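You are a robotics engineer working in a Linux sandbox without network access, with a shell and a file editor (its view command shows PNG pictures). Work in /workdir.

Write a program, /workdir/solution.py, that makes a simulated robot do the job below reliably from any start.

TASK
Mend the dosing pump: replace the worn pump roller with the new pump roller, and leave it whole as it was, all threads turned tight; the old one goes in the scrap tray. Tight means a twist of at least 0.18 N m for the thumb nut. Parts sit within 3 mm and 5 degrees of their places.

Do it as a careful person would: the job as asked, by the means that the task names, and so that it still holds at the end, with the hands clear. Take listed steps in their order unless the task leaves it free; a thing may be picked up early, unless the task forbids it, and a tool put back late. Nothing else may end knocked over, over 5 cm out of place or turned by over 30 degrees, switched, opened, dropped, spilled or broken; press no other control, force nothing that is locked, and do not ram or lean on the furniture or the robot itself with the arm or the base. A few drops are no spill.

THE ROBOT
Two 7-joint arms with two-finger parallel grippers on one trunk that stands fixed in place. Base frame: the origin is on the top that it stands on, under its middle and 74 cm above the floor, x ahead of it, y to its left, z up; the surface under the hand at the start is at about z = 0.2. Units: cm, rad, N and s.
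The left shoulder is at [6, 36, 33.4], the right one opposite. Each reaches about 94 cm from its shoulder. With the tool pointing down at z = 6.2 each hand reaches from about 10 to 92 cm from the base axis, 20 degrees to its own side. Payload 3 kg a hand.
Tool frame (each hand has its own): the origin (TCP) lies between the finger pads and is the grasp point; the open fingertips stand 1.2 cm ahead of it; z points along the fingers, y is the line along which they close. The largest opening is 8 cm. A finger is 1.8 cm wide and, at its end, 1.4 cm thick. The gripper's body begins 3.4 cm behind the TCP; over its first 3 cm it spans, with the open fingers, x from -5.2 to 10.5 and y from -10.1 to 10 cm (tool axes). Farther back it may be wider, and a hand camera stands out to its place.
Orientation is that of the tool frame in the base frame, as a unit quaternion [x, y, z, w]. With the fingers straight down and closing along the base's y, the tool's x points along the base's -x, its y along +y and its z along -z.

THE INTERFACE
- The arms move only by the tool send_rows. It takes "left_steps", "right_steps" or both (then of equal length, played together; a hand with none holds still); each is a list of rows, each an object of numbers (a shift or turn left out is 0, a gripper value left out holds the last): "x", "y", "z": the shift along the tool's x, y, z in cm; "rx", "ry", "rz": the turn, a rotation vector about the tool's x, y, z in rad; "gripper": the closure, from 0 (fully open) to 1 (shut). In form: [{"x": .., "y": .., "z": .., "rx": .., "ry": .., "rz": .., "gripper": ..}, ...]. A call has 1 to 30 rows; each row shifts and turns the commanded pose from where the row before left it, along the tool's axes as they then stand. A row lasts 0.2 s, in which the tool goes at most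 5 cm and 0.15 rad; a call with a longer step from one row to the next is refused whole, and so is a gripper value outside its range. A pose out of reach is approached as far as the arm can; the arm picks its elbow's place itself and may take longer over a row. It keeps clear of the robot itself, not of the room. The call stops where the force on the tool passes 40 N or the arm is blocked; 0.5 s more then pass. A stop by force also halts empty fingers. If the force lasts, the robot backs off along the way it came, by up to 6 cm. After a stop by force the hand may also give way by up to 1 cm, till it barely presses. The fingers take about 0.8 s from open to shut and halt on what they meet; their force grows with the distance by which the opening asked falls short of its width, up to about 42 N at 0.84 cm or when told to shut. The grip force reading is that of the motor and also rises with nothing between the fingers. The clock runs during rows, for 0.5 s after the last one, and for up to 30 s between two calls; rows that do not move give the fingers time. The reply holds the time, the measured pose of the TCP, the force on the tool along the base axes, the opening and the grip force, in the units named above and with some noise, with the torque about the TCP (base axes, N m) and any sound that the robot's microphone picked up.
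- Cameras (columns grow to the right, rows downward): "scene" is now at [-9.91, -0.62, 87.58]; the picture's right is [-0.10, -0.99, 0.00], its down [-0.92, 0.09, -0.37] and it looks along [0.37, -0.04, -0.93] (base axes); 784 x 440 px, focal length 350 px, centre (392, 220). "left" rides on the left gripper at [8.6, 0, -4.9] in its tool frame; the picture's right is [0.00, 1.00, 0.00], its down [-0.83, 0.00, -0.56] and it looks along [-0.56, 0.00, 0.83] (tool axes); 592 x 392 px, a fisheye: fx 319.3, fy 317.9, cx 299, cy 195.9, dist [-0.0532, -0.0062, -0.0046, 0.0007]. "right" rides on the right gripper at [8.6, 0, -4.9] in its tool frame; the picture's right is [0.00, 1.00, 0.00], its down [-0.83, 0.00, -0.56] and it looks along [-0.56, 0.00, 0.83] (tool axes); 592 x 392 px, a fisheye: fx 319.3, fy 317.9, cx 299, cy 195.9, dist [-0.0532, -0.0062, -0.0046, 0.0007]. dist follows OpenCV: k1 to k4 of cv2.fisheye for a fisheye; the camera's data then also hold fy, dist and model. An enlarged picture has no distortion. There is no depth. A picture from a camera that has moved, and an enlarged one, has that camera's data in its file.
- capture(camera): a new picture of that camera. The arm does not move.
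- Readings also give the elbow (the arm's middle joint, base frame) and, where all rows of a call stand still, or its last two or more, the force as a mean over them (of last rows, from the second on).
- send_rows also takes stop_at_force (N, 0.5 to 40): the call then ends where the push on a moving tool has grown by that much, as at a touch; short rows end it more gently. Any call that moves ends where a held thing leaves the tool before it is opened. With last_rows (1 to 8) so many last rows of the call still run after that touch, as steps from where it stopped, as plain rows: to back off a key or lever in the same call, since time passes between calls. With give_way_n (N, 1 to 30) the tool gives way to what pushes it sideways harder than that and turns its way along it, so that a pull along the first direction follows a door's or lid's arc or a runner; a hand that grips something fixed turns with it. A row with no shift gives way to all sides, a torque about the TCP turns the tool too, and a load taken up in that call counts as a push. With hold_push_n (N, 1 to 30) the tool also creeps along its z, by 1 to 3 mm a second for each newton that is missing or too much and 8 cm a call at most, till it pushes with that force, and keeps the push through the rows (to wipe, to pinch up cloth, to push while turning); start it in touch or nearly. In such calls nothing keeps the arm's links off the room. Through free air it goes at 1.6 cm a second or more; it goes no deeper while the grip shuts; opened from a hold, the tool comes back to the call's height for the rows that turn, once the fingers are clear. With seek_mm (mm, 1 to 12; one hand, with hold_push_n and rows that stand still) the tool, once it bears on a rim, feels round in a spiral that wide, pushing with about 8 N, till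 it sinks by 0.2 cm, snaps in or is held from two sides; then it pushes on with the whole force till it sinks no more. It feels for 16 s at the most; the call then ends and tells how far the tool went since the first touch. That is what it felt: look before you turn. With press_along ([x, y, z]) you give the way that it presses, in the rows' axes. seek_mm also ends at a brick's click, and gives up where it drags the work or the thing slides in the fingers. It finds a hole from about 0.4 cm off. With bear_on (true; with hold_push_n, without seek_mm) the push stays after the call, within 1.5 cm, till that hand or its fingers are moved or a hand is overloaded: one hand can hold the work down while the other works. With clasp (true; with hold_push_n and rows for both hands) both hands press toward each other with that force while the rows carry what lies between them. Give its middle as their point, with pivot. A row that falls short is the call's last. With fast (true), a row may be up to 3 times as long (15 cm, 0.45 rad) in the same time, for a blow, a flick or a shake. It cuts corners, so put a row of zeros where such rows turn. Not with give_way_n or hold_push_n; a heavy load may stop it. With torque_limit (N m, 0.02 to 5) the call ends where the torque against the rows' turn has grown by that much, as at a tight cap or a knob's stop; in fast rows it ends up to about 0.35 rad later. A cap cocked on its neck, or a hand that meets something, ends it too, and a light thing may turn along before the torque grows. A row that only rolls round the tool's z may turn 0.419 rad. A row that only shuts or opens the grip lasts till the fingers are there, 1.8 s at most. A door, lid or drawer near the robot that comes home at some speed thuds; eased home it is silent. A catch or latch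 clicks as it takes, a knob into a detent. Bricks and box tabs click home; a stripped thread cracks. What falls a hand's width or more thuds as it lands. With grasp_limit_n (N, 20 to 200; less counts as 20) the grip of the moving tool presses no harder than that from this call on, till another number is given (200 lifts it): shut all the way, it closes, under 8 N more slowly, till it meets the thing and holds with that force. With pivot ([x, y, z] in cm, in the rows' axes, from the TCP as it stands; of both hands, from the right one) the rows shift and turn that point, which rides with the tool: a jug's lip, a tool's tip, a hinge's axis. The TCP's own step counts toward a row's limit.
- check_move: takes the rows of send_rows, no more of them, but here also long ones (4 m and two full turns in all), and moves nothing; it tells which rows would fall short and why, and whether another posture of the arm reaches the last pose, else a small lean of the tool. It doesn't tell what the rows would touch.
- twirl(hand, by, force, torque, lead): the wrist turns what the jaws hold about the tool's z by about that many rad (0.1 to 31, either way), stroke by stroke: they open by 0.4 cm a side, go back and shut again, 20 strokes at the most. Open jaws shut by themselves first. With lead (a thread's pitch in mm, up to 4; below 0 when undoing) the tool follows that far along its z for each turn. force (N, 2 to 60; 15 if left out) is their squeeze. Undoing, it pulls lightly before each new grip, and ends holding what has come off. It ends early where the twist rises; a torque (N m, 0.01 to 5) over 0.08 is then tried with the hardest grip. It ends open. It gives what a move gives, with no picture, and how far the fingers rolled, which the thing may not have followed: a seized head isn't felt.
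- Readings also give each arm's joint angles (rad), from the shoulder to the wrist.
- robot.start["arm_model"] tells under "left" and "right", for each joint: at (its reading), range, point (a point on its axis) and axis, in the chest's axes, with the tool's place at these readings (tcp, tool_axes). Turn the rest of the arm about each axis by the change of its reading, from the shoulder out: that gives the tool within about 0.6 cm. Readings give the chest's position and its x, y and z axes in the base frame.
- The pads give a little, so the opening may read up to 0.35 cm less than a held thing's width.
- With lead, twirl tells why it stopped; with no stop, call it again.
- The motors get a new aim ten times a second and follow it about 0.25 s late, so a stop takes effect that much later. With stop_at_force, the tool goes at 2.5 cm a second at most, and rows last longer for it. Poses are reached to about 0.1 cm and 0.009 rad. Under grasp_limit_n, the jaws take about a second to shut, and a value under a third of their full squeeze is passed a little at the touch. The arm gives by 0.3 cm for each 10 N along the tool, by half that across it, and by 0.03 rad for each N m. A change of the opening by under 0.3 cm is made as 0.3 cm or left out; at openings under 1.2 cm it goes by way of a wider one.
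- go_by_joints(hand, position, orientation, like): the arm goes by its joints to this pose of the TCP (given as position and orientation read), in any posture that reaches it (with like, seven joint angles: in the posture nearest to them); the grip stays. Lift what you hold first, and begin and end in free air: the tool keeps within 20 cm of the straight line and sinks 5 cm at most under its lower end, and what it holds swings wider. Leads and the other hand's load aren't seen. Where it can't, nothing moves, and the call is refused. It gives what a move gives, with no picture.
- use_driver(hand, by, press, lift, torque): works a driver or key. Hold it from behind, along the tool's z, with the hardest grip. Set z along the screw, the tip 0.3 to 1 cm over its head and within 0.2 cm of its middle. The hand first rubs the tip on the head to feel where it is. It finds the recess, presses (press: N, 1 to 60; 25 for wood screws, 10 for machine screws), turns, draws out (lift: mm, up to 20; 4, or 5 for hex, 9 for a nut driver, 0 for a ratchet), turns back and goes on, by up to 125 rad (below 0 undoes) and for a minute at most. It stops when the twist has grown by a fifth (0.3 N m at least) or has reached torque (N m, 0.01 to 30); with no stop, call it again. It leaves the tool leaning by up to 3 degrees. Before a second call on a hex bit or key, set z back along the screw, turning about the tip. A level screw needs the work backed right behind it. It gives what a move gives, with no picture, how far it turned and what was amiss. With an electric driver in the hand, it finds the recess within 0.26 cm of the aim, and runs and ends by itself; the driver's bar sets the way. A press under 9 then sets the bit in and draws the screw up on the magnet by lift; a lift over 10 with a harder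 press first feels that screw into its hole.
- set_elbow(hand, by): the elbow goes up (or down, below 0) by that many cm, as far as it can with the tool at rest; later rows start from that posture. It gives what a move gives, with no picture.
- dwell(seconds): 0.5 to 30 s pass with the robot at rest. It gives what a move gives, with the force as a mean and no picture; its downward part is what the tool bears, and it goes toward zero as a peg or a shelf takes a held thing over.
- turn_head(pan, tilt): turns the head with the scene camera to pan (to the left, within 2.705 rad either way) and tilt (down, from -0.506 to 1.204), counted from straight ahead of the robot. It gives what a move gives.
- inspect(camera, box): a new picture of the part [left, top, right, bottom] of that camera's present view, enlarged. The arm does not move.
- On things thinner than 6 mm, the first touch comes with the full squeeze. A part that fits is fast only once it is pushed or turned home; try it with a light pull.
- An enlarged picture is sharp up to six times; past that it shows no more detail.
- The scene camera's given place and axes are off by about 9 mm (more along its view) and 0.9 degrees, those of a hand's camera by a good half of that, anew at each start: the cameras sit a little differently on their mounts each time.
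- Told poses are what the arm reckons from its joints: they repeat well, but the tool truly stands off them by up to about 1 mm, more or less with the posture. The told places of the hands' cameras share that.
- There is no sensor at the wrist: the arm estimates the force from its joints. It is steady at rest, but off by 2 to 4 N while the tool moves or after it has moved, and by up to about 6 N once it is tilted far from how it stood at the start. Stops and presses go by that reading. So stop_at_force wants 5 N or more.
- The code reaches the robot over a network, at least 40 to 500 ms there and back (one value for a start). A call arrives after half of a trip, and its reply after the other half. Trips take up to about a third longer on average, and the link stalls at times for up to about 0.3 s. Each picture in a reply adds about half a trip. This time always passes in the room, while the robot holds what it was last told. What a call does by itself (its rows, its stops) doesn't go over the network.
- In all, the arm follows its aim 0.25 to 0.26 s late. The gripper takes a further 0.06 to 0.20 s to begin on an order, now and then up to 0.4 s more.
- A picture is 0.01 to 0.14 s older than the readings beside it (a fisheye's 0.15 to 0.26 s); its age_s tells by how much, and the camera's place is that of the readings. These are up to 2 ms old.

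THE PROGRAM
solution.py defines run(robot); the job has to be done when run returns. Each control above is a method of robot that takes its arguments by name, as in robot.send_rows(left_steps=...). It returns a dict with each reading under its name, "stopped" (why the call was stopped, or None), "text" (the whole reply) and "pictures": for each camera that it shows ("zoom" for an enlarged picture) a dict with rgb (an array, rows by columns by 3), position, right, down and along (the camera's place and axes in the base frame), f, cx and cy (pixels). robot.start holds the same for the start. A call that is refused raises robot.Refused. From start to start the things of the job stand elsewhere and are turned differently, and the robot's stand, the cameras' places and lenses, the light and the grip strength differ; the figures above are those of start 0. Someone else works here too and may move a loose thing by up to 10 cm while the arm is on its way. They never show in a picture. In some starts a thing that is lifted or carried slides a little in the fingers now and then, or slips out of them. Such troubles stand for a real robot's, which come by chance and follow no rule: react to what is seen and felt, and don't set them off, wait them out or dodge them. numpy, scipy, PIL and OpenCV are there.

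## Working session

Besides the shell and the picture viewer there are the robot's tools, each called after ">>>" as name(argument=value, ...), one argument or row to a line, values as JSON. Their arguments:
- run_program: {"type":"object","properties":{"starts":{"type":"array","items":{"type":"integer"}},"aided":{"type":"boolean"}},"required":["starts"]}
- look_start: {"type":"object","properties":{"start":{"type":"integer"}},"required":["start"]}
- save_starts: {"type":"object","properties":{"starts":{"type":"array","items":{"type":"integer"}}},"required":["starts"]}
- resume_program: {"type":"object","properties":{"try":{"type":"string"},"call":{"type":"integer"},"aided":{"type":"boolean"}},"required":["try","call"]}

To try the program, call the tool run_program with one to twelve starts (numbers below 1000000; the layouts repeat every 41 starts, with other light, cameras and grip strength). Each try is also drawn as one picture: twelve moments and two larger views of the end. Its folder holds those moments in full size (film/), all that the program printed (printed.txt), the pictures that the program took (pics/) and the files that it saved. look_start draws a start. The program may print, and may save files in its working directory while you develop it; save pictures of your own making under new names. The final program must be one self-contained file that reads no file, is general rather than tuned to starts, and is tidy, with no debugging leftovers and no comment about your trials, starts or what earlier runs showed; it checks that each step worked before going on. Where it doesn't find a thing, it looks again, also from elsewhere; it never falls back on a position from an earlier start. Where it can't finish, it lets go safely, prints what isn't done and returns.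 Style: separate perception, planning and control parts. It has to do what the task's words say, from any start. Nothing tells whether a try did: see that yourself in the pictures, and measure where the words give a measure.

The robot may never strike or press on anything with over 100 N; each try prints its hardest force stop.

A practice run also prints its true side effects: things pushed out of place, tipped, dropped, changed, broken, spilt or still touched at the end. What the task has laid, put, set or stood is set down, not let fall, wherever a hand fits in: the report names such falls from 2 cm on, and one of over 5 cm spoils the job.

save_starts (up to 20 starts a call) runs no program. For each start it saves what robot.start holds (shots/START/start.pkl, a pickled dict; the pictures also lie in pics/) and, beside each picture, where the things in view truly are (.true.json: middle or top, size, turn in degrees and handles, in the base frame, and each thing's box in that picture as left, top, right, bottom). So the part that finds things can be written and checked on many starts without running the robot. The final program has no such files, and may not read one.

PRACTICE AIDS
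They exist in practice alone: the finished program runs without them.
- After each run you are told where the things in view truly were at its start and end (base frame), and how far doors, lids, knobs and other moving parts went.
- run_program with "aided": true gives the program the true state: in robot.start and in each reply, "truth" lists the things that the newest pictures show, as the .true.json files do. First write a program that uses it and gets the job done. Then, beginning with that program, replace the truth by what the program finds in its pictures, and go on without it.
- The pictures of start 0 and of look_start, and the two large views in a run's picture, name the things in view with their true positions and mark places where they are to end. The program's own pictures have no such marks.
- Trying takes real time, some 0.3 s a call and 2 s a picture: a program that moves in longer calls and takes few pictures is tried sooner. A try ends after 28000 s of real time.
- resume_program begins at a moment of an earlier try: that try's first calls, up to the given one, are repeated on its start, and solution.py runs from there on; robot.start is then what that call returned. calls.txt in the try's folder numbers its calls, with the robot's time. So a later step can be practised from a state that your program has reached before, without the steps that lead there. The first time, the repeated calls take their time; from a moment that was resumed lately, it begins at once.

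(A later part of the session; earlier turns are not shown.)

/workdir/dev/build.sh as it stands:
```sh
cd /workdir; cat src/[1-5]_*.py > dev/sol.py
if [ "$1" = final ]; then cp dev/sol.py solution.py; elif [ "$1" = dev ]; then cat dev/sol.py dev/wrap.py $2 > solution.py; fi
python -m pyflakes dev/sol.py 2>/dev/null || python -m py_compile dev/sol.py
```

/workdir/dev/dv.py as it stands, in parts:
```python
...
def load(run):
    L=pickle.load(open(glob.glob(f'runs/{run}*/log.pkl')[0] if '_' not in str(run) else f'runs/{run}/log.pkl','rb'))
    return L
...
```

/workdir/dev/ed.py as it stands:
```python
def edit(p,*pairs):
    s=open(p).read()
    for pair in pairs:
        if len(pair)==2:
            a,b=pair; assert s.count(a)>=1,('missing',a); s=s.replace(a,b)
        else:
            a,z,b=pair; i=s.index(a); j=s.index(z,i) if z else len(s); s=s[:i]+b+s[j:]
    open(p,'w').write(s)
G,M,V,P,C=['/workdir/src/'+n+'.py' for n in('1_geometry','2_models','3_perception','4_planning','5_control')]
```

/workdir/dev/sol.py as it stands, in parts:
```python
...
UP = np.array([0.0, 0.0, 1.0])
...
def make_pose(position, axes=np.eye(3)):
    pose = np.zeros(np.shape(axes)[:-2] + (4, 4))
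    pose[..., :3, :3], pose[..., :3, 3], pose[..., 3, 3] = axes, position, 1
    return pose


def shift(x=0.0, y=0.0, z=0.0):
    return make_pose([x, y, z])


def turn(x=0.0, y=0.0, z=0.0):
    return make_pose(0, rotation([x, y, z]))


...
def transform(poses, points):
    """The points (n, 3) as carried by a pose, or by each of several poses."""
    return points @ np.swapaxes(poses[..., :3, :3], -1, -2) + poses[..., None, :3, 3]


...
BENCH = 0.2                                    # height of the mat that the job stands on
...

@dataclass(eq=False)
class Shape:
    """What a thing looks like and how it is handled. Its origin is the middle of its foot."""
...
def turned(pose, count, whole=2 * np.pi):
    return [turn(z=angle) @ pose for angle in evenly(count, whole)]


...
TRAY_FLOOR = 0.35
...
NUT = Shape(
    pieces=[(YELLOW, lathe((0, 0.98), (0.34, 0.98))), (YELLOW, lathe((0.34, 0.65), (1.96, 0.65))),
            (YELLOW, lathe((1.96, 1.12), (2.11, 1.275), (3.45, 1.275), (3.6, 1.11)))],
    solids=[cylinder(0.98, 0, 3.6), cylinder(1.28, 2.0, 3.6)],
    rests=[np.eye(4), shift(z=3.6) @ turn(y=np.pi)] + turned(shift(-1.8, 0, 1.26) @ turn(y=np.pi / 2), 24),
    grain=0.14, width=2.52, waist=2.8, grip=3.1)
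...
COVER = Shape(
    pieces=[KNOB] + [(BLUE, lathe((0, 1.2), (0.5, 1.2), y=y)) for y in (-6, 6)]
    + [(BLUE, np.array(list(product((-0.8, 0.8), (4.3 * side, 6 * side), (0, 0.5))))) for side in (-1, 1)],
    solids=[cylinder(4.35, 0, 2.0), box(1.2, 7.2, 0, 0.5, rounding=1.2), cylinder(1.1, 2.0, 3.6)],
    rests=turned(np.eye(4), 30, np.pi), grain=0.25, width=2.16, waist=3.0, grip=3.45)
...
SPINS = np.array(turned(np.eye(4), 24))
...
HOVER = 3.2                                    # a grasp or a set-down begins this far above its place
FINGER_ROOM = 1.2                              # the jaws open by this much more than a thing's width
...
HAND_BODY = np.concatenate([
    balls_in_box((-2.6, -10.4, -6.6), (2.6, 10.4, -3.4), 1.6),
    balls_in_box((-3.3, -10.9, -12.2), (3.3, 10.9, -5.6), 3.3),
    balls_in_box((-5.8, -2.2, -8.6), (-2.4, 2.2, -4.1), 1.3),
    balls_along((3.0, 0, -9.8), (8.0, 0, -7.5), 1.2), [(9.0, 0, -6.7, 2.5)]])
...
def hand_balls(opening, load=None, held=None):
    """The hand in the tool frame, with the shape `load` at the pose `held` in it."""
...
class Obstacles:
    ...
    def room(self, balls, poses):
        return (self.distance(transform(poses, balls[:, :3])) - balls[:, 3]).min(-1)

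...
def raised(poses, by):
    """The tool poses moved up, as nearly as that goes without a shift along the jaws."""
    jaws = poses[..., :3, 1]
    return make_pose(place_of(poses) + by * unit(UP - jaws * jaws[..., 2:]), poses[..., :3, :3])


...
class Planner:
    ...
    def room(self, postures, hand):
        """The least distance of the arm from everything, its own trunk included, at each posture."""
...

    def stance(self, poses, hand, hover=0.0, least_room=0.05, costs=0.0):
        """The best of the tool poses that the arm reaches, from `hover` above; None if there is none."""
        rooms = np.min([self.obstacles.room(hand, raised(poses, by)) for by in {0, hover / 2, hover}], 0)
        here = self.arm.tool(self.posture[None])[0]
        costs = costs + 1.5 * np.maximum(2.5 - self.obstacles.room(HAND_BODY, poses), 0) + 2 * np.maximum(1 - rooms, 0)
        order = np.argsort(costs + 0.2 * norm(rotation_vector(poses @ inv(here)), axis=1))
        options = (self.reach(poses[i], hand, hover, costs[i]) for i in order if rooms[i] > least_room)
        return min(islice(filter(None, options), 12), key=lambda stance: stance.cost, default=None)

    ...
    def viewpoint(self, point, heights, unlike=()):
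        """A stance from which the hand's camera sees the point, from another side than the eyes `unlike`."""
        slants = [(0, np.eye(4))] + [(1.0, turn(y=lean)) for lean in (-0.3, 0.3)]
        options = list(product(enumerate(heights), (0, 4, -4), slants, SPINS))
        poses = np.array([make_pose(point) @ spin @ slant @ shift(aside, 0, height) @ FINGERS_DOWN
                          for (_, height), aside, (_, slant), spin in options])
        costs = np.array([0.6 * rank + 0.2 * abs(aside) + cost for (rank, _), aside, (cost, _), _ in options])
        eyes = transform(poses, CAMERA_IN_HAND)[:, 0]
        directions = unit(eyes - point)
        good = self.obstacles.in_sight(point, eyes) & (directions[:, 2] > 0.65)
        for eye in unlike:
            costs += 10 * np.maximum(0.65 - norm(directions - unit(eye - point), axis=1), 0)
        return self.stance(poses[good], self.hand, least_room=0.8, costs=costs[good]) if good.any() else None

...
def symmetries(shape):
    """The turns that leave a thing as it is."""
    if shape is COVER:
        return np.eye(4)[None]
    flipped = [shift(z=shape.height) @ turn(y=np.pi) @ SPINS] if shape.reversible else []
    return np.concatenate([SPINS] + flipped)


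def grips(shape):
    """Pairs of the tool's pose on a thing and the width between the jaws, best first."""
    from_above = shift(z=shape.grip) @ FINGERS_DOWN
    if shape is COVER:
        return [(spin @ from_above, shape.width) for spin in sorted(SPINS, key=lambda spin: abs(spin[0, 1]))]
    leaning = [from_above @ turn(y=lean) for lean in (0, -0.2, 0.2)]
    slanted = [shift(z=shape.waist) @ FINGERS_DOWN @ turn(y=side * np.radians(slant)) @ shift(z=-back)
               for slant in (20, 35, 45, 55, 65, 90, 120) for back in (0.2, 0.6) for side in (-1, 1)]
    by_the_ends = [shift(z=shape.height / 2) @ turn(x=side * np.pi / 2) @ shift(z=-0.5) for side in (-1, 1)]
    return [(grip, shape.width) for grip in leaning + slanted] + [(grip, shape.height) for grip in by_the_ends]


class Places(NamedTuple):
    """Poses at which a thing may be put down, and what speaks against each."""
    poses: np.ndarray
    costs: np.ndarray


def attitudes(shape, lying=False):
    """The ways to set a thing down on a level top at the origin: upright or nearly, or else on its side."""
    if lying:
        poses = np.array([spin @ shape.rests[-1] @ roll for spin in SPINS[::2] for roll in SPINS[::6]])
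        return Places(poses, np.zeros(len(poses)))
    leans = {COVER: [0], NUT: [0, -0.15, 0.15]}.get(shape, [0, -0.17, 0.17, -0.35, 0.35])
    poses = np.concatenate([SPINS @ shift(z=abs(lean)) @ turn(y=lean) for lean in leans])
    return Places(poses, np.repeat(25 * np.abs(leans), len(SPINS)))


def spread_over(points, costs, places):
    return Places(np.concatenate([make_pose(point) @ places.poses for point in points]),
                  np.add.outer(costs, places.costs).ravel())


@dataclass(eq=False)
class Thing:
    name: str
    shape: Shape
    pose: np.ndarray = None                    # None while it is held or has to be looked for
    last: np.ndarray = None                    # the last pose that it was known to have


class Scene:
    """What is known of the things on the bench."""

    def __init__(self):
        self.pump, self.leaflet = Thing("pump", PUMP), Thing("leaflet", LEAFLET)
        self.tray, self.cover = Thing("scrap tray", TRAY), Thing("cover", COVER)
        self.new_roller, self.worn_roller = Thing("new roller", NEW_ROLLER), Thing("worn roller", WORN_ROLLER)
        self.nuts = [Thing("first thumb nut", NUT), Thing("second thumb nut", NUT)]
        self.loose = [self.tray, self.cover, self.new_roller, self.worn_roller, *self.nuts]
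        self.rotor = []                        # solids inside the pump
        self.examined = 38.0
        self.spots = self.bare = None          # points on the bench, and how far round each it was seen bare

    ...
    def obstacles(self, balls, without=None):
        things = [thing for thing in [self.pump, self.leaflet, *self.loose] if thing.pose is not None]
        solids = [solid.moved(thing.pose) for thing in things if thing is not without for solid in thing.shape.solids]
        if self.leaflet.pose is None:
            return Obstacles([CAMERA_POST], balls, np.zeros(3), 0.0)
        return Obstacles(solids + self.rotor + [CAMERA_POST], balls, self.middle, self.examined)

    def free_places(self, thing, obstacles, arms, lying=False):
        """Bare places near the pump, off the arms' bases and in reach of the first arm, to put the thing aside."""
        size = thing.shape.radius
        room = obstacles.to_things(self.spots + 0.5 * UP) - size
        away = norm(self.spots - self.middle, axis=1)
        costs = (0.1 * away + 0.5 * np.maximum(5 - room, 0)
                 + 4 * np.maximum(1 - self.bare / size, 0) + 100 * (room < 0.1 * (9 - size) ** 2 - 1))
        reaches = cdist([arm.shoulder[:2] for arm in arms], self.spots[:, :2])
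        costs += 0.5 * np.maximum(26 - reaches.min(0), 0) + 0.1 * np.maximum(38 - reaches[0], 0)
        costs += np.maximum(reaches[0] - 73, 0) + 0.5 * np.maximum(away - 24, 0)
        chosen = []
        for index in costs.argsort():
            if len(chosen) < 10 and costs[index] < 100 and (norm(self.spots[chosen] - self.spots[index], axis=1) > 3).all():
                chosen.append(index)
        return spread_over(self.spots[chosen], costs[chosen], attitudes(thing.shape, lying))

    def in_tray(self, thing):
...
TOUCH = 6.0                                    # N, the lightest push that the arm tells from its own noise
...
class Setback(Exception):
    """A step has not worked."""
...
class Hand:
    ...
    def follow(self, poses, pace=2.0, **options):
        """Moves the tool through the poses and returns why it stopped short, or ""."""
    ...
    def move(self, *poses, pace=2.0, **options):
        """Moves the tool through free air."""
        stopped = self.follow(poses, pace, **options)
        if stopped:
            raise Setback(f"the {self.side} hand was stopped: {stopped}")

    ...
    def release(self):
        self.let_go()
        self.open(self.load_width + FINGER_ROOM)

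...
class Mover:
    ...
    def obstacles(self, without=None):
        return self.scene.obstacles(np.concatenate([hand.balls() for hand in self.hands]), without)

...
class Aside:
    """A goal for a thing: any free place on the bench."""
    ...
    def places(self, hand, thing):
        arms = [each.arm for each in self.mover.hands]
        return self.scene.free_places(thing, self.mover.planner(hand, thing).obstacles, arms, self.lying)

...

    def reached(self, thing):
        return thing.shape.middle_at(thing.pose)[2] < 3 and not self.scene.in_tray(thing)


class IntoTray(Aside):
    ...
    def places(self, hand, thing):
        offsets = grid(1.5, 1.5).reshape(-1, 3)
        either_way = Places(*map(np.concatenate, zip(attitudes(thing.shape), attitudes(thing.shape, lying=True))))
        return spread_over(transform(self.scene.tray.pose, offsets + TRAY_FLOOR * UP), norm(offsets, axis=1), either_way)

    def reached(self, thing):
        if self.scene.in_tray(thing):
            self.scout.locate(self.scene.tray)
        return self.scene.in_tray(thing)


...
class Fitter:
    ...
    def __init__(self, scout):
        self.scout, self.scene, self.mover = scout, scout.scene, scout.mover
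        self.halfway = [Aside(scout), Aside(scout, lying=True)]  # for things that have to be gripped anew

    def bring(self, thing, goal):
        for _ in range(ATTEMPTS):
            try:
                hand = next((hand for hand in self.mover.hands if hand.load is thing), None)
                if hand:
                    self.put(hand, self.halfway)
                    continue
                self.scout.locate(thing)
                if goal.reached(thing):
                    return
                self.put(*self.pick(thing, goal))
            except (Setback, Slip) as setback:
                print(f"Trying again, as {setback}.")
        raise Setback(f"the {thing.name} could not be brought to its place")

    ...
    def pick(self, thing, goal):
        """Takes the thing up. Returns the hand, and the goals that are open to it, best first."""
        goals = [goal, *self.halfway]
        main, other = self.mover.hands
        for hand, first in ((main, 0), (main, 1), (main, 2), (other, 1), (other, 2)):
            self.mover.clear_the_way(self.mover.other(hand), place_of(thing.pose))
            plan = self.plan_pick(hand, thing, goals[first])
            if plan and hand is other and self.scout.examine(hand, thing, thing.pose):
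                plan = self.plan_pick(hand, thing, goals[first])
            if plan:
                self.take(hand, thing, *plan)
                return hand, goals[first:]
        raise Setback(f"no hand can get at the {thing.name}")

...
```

```bash
cd /workdir/dev && python - <<'E'
from ed import *
edit(M,('turned(shift(-1.8, 0, 1.26) @ turn(y=np.pi / 2), 24)','turned(shift(-1.8, 0, 0.97) @ turn(y=1.44), 24)'))
edit(P,('''    def stance(self, poses, hand, hover=0.0, least_room=0.05, costs=0.0):''','''    def stance(self, poses, hand, hover=0.0, least_room=0.05, costs=0.0, choice=12):'''),
('''        costs = costs + 1.5 * np.maximum(2.5 - self.obstacles.room(HAND_BODY, poses), 0) + 2 * np.maximum(1 - rooms, 0)
''','''        costs = (costs + 1.5 * np.maximum(2.5 - self.obstacles.room(HAND_BODY, poses), 0)
                 + 2 * np.maximum(1 - rooms, 0) + 10 * np.maximum(0.1 - rooms, 0))
'''),('islice(filter(None, options), 12)','islice(filter(None, options), choice)'),
('''    by_the_ends = ''','class Places','''    anyhow = [(shift(z=shape.height / 2) @ turn(y=np.pi / 2) @ turn(z=side * skew) @ turn(y=lean) @ shift(z=-0.5),
               shape.height * np.sin(skew) + shape.width * abs(np.cos(skew)))
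              for lean in (0, -0.45, 0.45) for skew in np.radians([90, 20, 160, 70, 110, 45, 135]) for side in (-1, 1)]
    return [(grip, shape.width) for grip in leaning + slanted] + anyhow


'''),
('def attitudes(','@dataclass(eq=False)\nclass Thing','''def attitudes(shape, lying=False):
    """The ways to set a thing down on a level top at the origin: upright or nearly, or else on its side along x."""
    if lying:
        poses = shape.rests[-1] @ symmetries(shape)
        return Places(poses, np.zeros(len(poses)))
    leans = {COVER: [0], NUT: [0, -0.15, 0.15]}.get(shape, [0, -0.17, 0.17, -0.35, 0.35])
    poses = np.concatenate([SPINS @ shift(z=abs(lean)) @ turn(y=lean) for lean in leans])
    return Places(poses, np.repeat(25 * np.abs(leans), len(SPINS)))


def onward_grips(shape, lying):
    """The tool poses that take a thing on from such an attitude: from above, or so that it can be stood up."""
    if not lying:
        return SPINS @ grips(shape)[0][0]
    balls = hand_balls(shape.width + FINGER_ROOM)

    def above_ground(poses):
        return poses[(transform(poses, balls[:, :3])[..., 2] - balls[:, 3]).min(1) > 0.1]

    return np.concatenate([above_ground(attitudes(shape, lying).poses @ grip) for grip, width in grips(shape)
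                           if width == shape.width and len(above_ground(attitudes(shape).poses @ grip))])


def spread_over(frames, places):
    """The places as they lie in each of the frames, which have costs of their own."""
    return Places((np.reshape(frames.poses, (-1, 1, 4, 4)) @ places.poses).reshape(-1, 4, 4),
                  np.add.outer(frames.costs, places.costs).ravel())


'''),
('''    def free_places(self, thing, obstacles, arms, lying=False):
        """Bare places near the pump, off the arms' bases and in reach of the first arm, to put the thing aside."""
''','''    def free_spots(self, thing, obstacles, arms):
        """Bare spots near the pump, off the arms' bases and in reach of the first arm, each with its cost."""
'''),
('''            if len(chosen) < 10 and costs[index] < 100 and (norm(self.spots[chosen] - self.spots[index], axis=1) > 3).all():
                chosen.append(index)
        return spread_over(self.spots[chosen], costs[chosen], attitudes(thing.shape, lying))
''','''            if costs[index] < 100 and (norm(self.spots[chosen] - self.spots[index], axis=1) > 3.5).all():
                chosen.append(index)
                yield self.spots[index], costs[index]
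'''),
('''        """The best of the tool poses that the arm reaches, from `hover` above; None if there is none."""
        rooms = ''','''        here = ''','''        """The best of the tool poses that the arm reaches, from `hover` above; None if there is none."""
        clear = (transform(poses, hand[:, :3])[..., 2] - hand[:, 3]).min(1) > BENCH + least_room
        poses, costs = poses[clear], np.broadcast_to(costs, len(clear))[clear]
        if not clear.any():
            return None
        rooms = np.min([self.obstacles.room(hand, raised(poses, by)) for by in {0, hover / 2, hover}], 0)
'''),
(''' if good.any() else None''',''))
edit(C,('''        arms = [each.arm for each in self.mover.hands]
''','''    def reached(self, thing):
        return thing.shape.middle''','''        """The places from which the hand that works on the pump can take the thing further."""
        main, other = self.mover.hands
        planner = replace(self.mover.planner(main), obstacles=self.scene.obstacles(other.arm.trunk + [0, 0, 0, 3], thing))
        onward, balls = onward_grips(thing.shape, self.lying), hand_balls(thing.shape.width + FINGER_ROOM)
        frames = Places([], [])
        for spot, cost in islice(self.scene.free_spots(thing, planner.obstacles, [main.arm, other.arm]), 16):
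            for frame in make_pose(spot) @ (SPINS[::2] if self.lying else SPINS[:1]):
                stance = planner.stance(frame @ onward, balls, HOVER, 0.1, choice=1)
                if stance:
                    frames.poses.append(frame)
                    frames.costs.append(cost + stance.cost / 2)
        return spread_over(frames, attitudes(thing.shape, self.lying))

    def put(self, hand, pose):
        """Lowers the load until the ground bears it, and lets go."""
        tool = pose @ inv(hand.held)
        hand.move(raised(tool, 1.5), pace=0.5, stop_at_force=2 * TOUCH)
        if not hand.follow([raised(tool, -1.5)], pace=0.1, stop_at_force=TOUCH):
            raise Setback(f"nothing bears the {hand.load.name}")
        hand.release()

'''),
('''        either_way = ''','''    def reached(self, thing):
        if self.scene.in_tray''','''        frames = Places([self.scene.tray.pose @ make_pose(offset + TRAY_FLOOR * UP) for offset in offsets],
                        norm(offsets, axis=1))
        lying = spread_over(Places(SPINS[::2], np.ones(12)), attitudes(thing.shape, lying=True))
        return spread_over(frames, Places(*map(np.concatenate, zip(attitudes(thing.shape), lying))))

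'''),
('''        goals = [goal, *self.halfway]
''','''        goals = [goal, *self.halfway(thing)]
'''),('self.put(hand, self.halfway)','self.put(hand, self.halfway(hand.load))'),
('''        self.halfway = [Aside(scout), Aside(scout, lying=True)]  # for things that have to be gripped anew
''','''
    def halfway(self, thing):
        """The goals for a thing that has to be gripped anew, best first."""
        return [Aside(self.scout)] + [Aside(self.scout, lying=True)] * (thing.shape is not COVER)
'''),
('''        for hand, first in ((main, 0), (main, 1), (main, 2), (other, 1), (other, 2)):''','''        for hand, first in [(main, 0), *product((main, other), range(1, len(goals)))]:'''))
edit(P,('''        poses = shape.rests[-1] @ symmetries(shape)
''','''        poses = shape.rests[-1] @ symmetries(shape)[::3]
'''))
E
cd ..; sh dev/build.sh dev; export OMP_NUM_THREADS=1; (timeout 570 python dev/mock2.py nut 0 16 > /tmp/a.txt & timeout 570 python dev/mock2.py roller 0 16 > /tmp/b.txt; wait); cat /tmp/a.txt /tmp/b.txt | sed 's/Trying again, as //g; s/first th//g; s/new roll>/>/g; s/slant//g; s/ cost//g; s/Aside//g; s/  */ /g' | cut -c1-190
```

```text
0 [ -7. -18.] 6 | 25 right cpu 13 swings 31 [right -90 7.4] >[30 29] lean83 [right 65 2.8] >[38 26] lean9 >OntoSt[31 16]
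1 [ 11. -14.] -19 | 14 right cpu 10 swings 14 [right -55 7.4] >[17 -1] lean83 [right -45 6.5] >[19 4] lean9 >OntoSt[31 22]
2 [-6. 13.] 33 | 25 right cpu 12 swings 17 [right -90 9.1] >[29 30] lean83 [right 55 7.3] >[38 26] >OntoSt[31 16]
3 [-8. 12.] -151 | 24 right cpu 15 swings 65 [right -90 8.4] >[14 -9] lean83 [right 65 7.3] >[12 -6] lean9 >OntoSt[26 16]
4 [-1. 19.] 29 | 21 right cpu 6 swings 15 [right 55 7.9] >[29 -6] >OntoSt[26 16]
5 [-13. -5.] 147 | 20 right cpu 12 swings 38 [right -90 7.0] >[32 27] lean83 [right 55 9.6] >[32 33] >OntoSt[26 16]
6 [12. 5.] -117 | FAILED 13 right cpu 28 swings 40 !! no hand can get at the umb nut.!! no hand can get at the umb nut.!! no hand can get at the umb nut.!! no hand can get at the umb nut.!! 
7 [ 9. 11.] 81 | 28 left cpu 6 swings 47 [left 65 9.9] >[20 14] lean9 >OntoSt[31 42]
8 [12. -7.] -76 | FAILED 21 right cpu 33 swings 46 !! no hand can get at the umb nut.!! no hand can get at the umb nut.!! no hand can get at the umb nut.!! no hand can get at the umb nut.!! 
9 [ 5. 17.] -50 | 12 right cpu 14 swings 26 [right -90 8.1] >[17 2] lean83 [right -45 8.8] >[19 8] lean9 >OntoSt[31 22]
10 [-9. 13.] 54 | 23 left cpu 8 swings 41 [left -35 10.1] >[37 16] >OntoSt[31 42]
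11 [ 0. 19.] 74 | 4 left cpu 9 swings 50 [left -35 9.4] >[36 62] >OntoSt[31 52]
12 [ 11. -12.] 65 | 18 right cpu 11 swings 18 [right -90 8.0] >[35 -8] lean83 [right -45 7.6] >[8 9] lean9 >OntoSt[26 16]
13 [ 8. 12.] 94 | FAILED 26 right cpu 31 swings 75 !! no hand can get at the umb nut.!! no hand can get at the umb nut.!! no hand can get at the umb nut.!! no hand can get at the umb nut.!! 
14 [ 5. -17.] -127 | 4 left cpu 13 swings 55 [left -90 5.4] >[35 65] lean83 [left -35 8.3] >[36 62] >OntoSt[31 52]
15 [ 7. -6.] 16 | 27 left cpu 6 swings 56 [left -45 10.8] >[43 20] lean9 >OntoSt[31 42]
0 [ -7. -18.] 6 | 25 right cpu 6 swings 16 [right -45 9.2] >[14 11] lean20 >OntoSe[29 10]
1 [ 11. -14.] -19 | 14 right cpu 17 swings 14 [right 65 7.8]!! the right arm finds no free way. >[20 -1] lean20 >OntoSe[29 16]
2 [-6. 13.] 33 | 25 right cpu 11 swings 17 [right -90 7.4] >[32 31] lean90 [right -45 8.2] >[31 27] lean20 >OntoSe[29 10]
3 [-8. 12.] -151 | 24 right cpu 14 swings 41 [right -90 6.8] >[13 -9] lean90 [right 65 8.6] >[10 9] lean20 >OntoSe[24 10]
4 [-1. 19.] 29 | 21 right cpu 7 swings 22 [right 65 7.2] >[28 32] lean20 >OntoSe[24 10]
5 [-13. -5.] 147 | 20 right cpu 21 swings 51 [left -90 7.7] >[37 31] lean90 [right -45 8.5] >[32 28] lean20 >OntoSe[24 10]
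6 [12. 5.] -117 | FAILED 13 right cpu 24 swings 43 !! no hand can get at the new roller.!! no hand can get at the new roller.!! no hand can get at the new roller.!! no hand can get at the ne
7 [ 9. 11.] 81 | 28 left cpu 9 swings 48 [left -90 8.0] >[21 16] lean90 [left -45 9.6] >[20 15] lean20 >OntoSe[29 36]
8 [12. -7.] -76 | 21 right cpu 9 swings 19 [right -90 8.4] >[27 31] lean90 [right 65 6.5] >[24 27] lean20 >OntoSe[24 10]
9 [-7. 4.] -80 | 12 right cpu 11 swings 30 [right -90 8.3] >[15 10] lean90 [right 65 6.8] >[19 8] lean20 >OntoSe[29 16]
10 [-9. 13.] 54 | 23 left cpu 8 swings 45 [left -45 10.0] >[43 18] lean20 >OntoSe[29 36]
11 [-10. 17.] 25 | 4 left cpu 7 swings 48 [left -45 9.0] >[37 60] lean20 >OntoSe[29 46]
12 [ 11. -12.] 65 | 18 right cpu 12 swings 14 [right -90 9.5] >[11 15] lean90 [right 65 8.8] >[29 32] lean20 >OntoSe[24 10]
13 [ 8. 12.] 94 | 26 right cpu 12 swings 16 [right -90 9.0] >[37 -5] lean90 [right -45 8.3] >[34 -3] lean20 >OntoSe[24 10]
14 [ 5. -17.] -127 | 4 left cpu 7 swings 57 [left 65 9.5] >[37 60] lean20 >OntoSe[29 46]
15 [ 7. -6.] 16 | 27 left cpu 9 swings 58 [left -109 10.4] >[21 14] lean90 [left -45 10.0] >[20 14] lean20 >OntoSe[29 36]
```

```bash
cd /workdir && ls && ls runs | tail -20 && wc -l src/*.py && cat dev/build.sh && cat dev/s.sh dev/l.sh dev/stat.sh
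```

```text
dev
pics
runs
shots
solution.py
src
start0
004_start0
005_start0
006_start0
006_start28
007_start0
007_start16
007_start22
007_start28
008_start0
009_start0
009_start28
009_start3
009_start5
010_start0
011_start0
011_start17
011_start2
011_start22
011_start28
011_start3
  115 src/1_geometry.py
  118 src/2_models.py
  291 src/3_perception.py
  444 src/4_planning.py
  757 src/5_control.py
 1725 total
cd /workdir; cat src/[1-5]_*.py > dev/sol.py
if [ "$1" = final ]; then cp dev/sol.py solution.py; elif [ "$1" = dev ]; then cat dev/sol.py dev/wrap.py $2 > solution.py; fi
python -m pyflakes dev/sol.py 2>/dev/null || python -m py_compile dev/sol.py
# summary of a run: sh dev/s.sh NNN
for d in /workdir/runs/$1_start*; do echo "== $(basename $d) $(tail -1 $d/out.txt | cut -d' ' -f1) done:$(grep -c 'SAY Done' $d/out.txt)"; grep -E "SAY (Try|Giv|Not)|Error|REFUSED" $d/out.txt | cut -c1-${2:-130} | head -${3:-8}; done
# log slice: sh dev/l.sh NNN_startS t0 t1 [grep -v pattern]
awk -F'[][]' -v a=$2 -v b=$3 '$2>=a && $2<=b' /workdir/runs/$1/out.txt | grep -vE "\.pic|${4:-go_by_joints [lr] }" | sed -E "s/stopped in row ([0-9]+) \([a-z]+ hand\): the force on the tool changed by as much as was asked.*/touch\1/; s/ q \[[^]]*\]//; s/send_rows //; s/'stop_at_force'/saf/; s/\{\} //; s/ +/ /g; s/, cpu [0-9.]+//" | cut -c1-${5:-170}
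# score statistics: sh dev/stat.sh 'runs/011*'
cat $1/out.txt | python -c "
import sys,re,collections,numpy as np
D=collections.defaultdict(list)
for l in sys.stdin:
    m=re.search(r'(examine|confirm|check_load): (?:first |second )?([a-z ]+?) (True |\[.*?\] )?sc ([0-9.]+).*ERR \[(.*?)\]',l)
    if m:
        e=np.array(m[5].split(),float)
        if np.hypot(*e[:2])<2: D[m[1],m[2]].append([float(m[4]),np.hypot(*e[:2]),abs(e[2])])
for k in sorted(D):
    a=np.array(D[k]); print(k,len(a),'score',np.percentile(a[:,0],[0,10,50]).round(2),'xy',np.percentile(a[:,1],[50,90,100]).round(2),'z',a[:,2].max().round(2))
"
```

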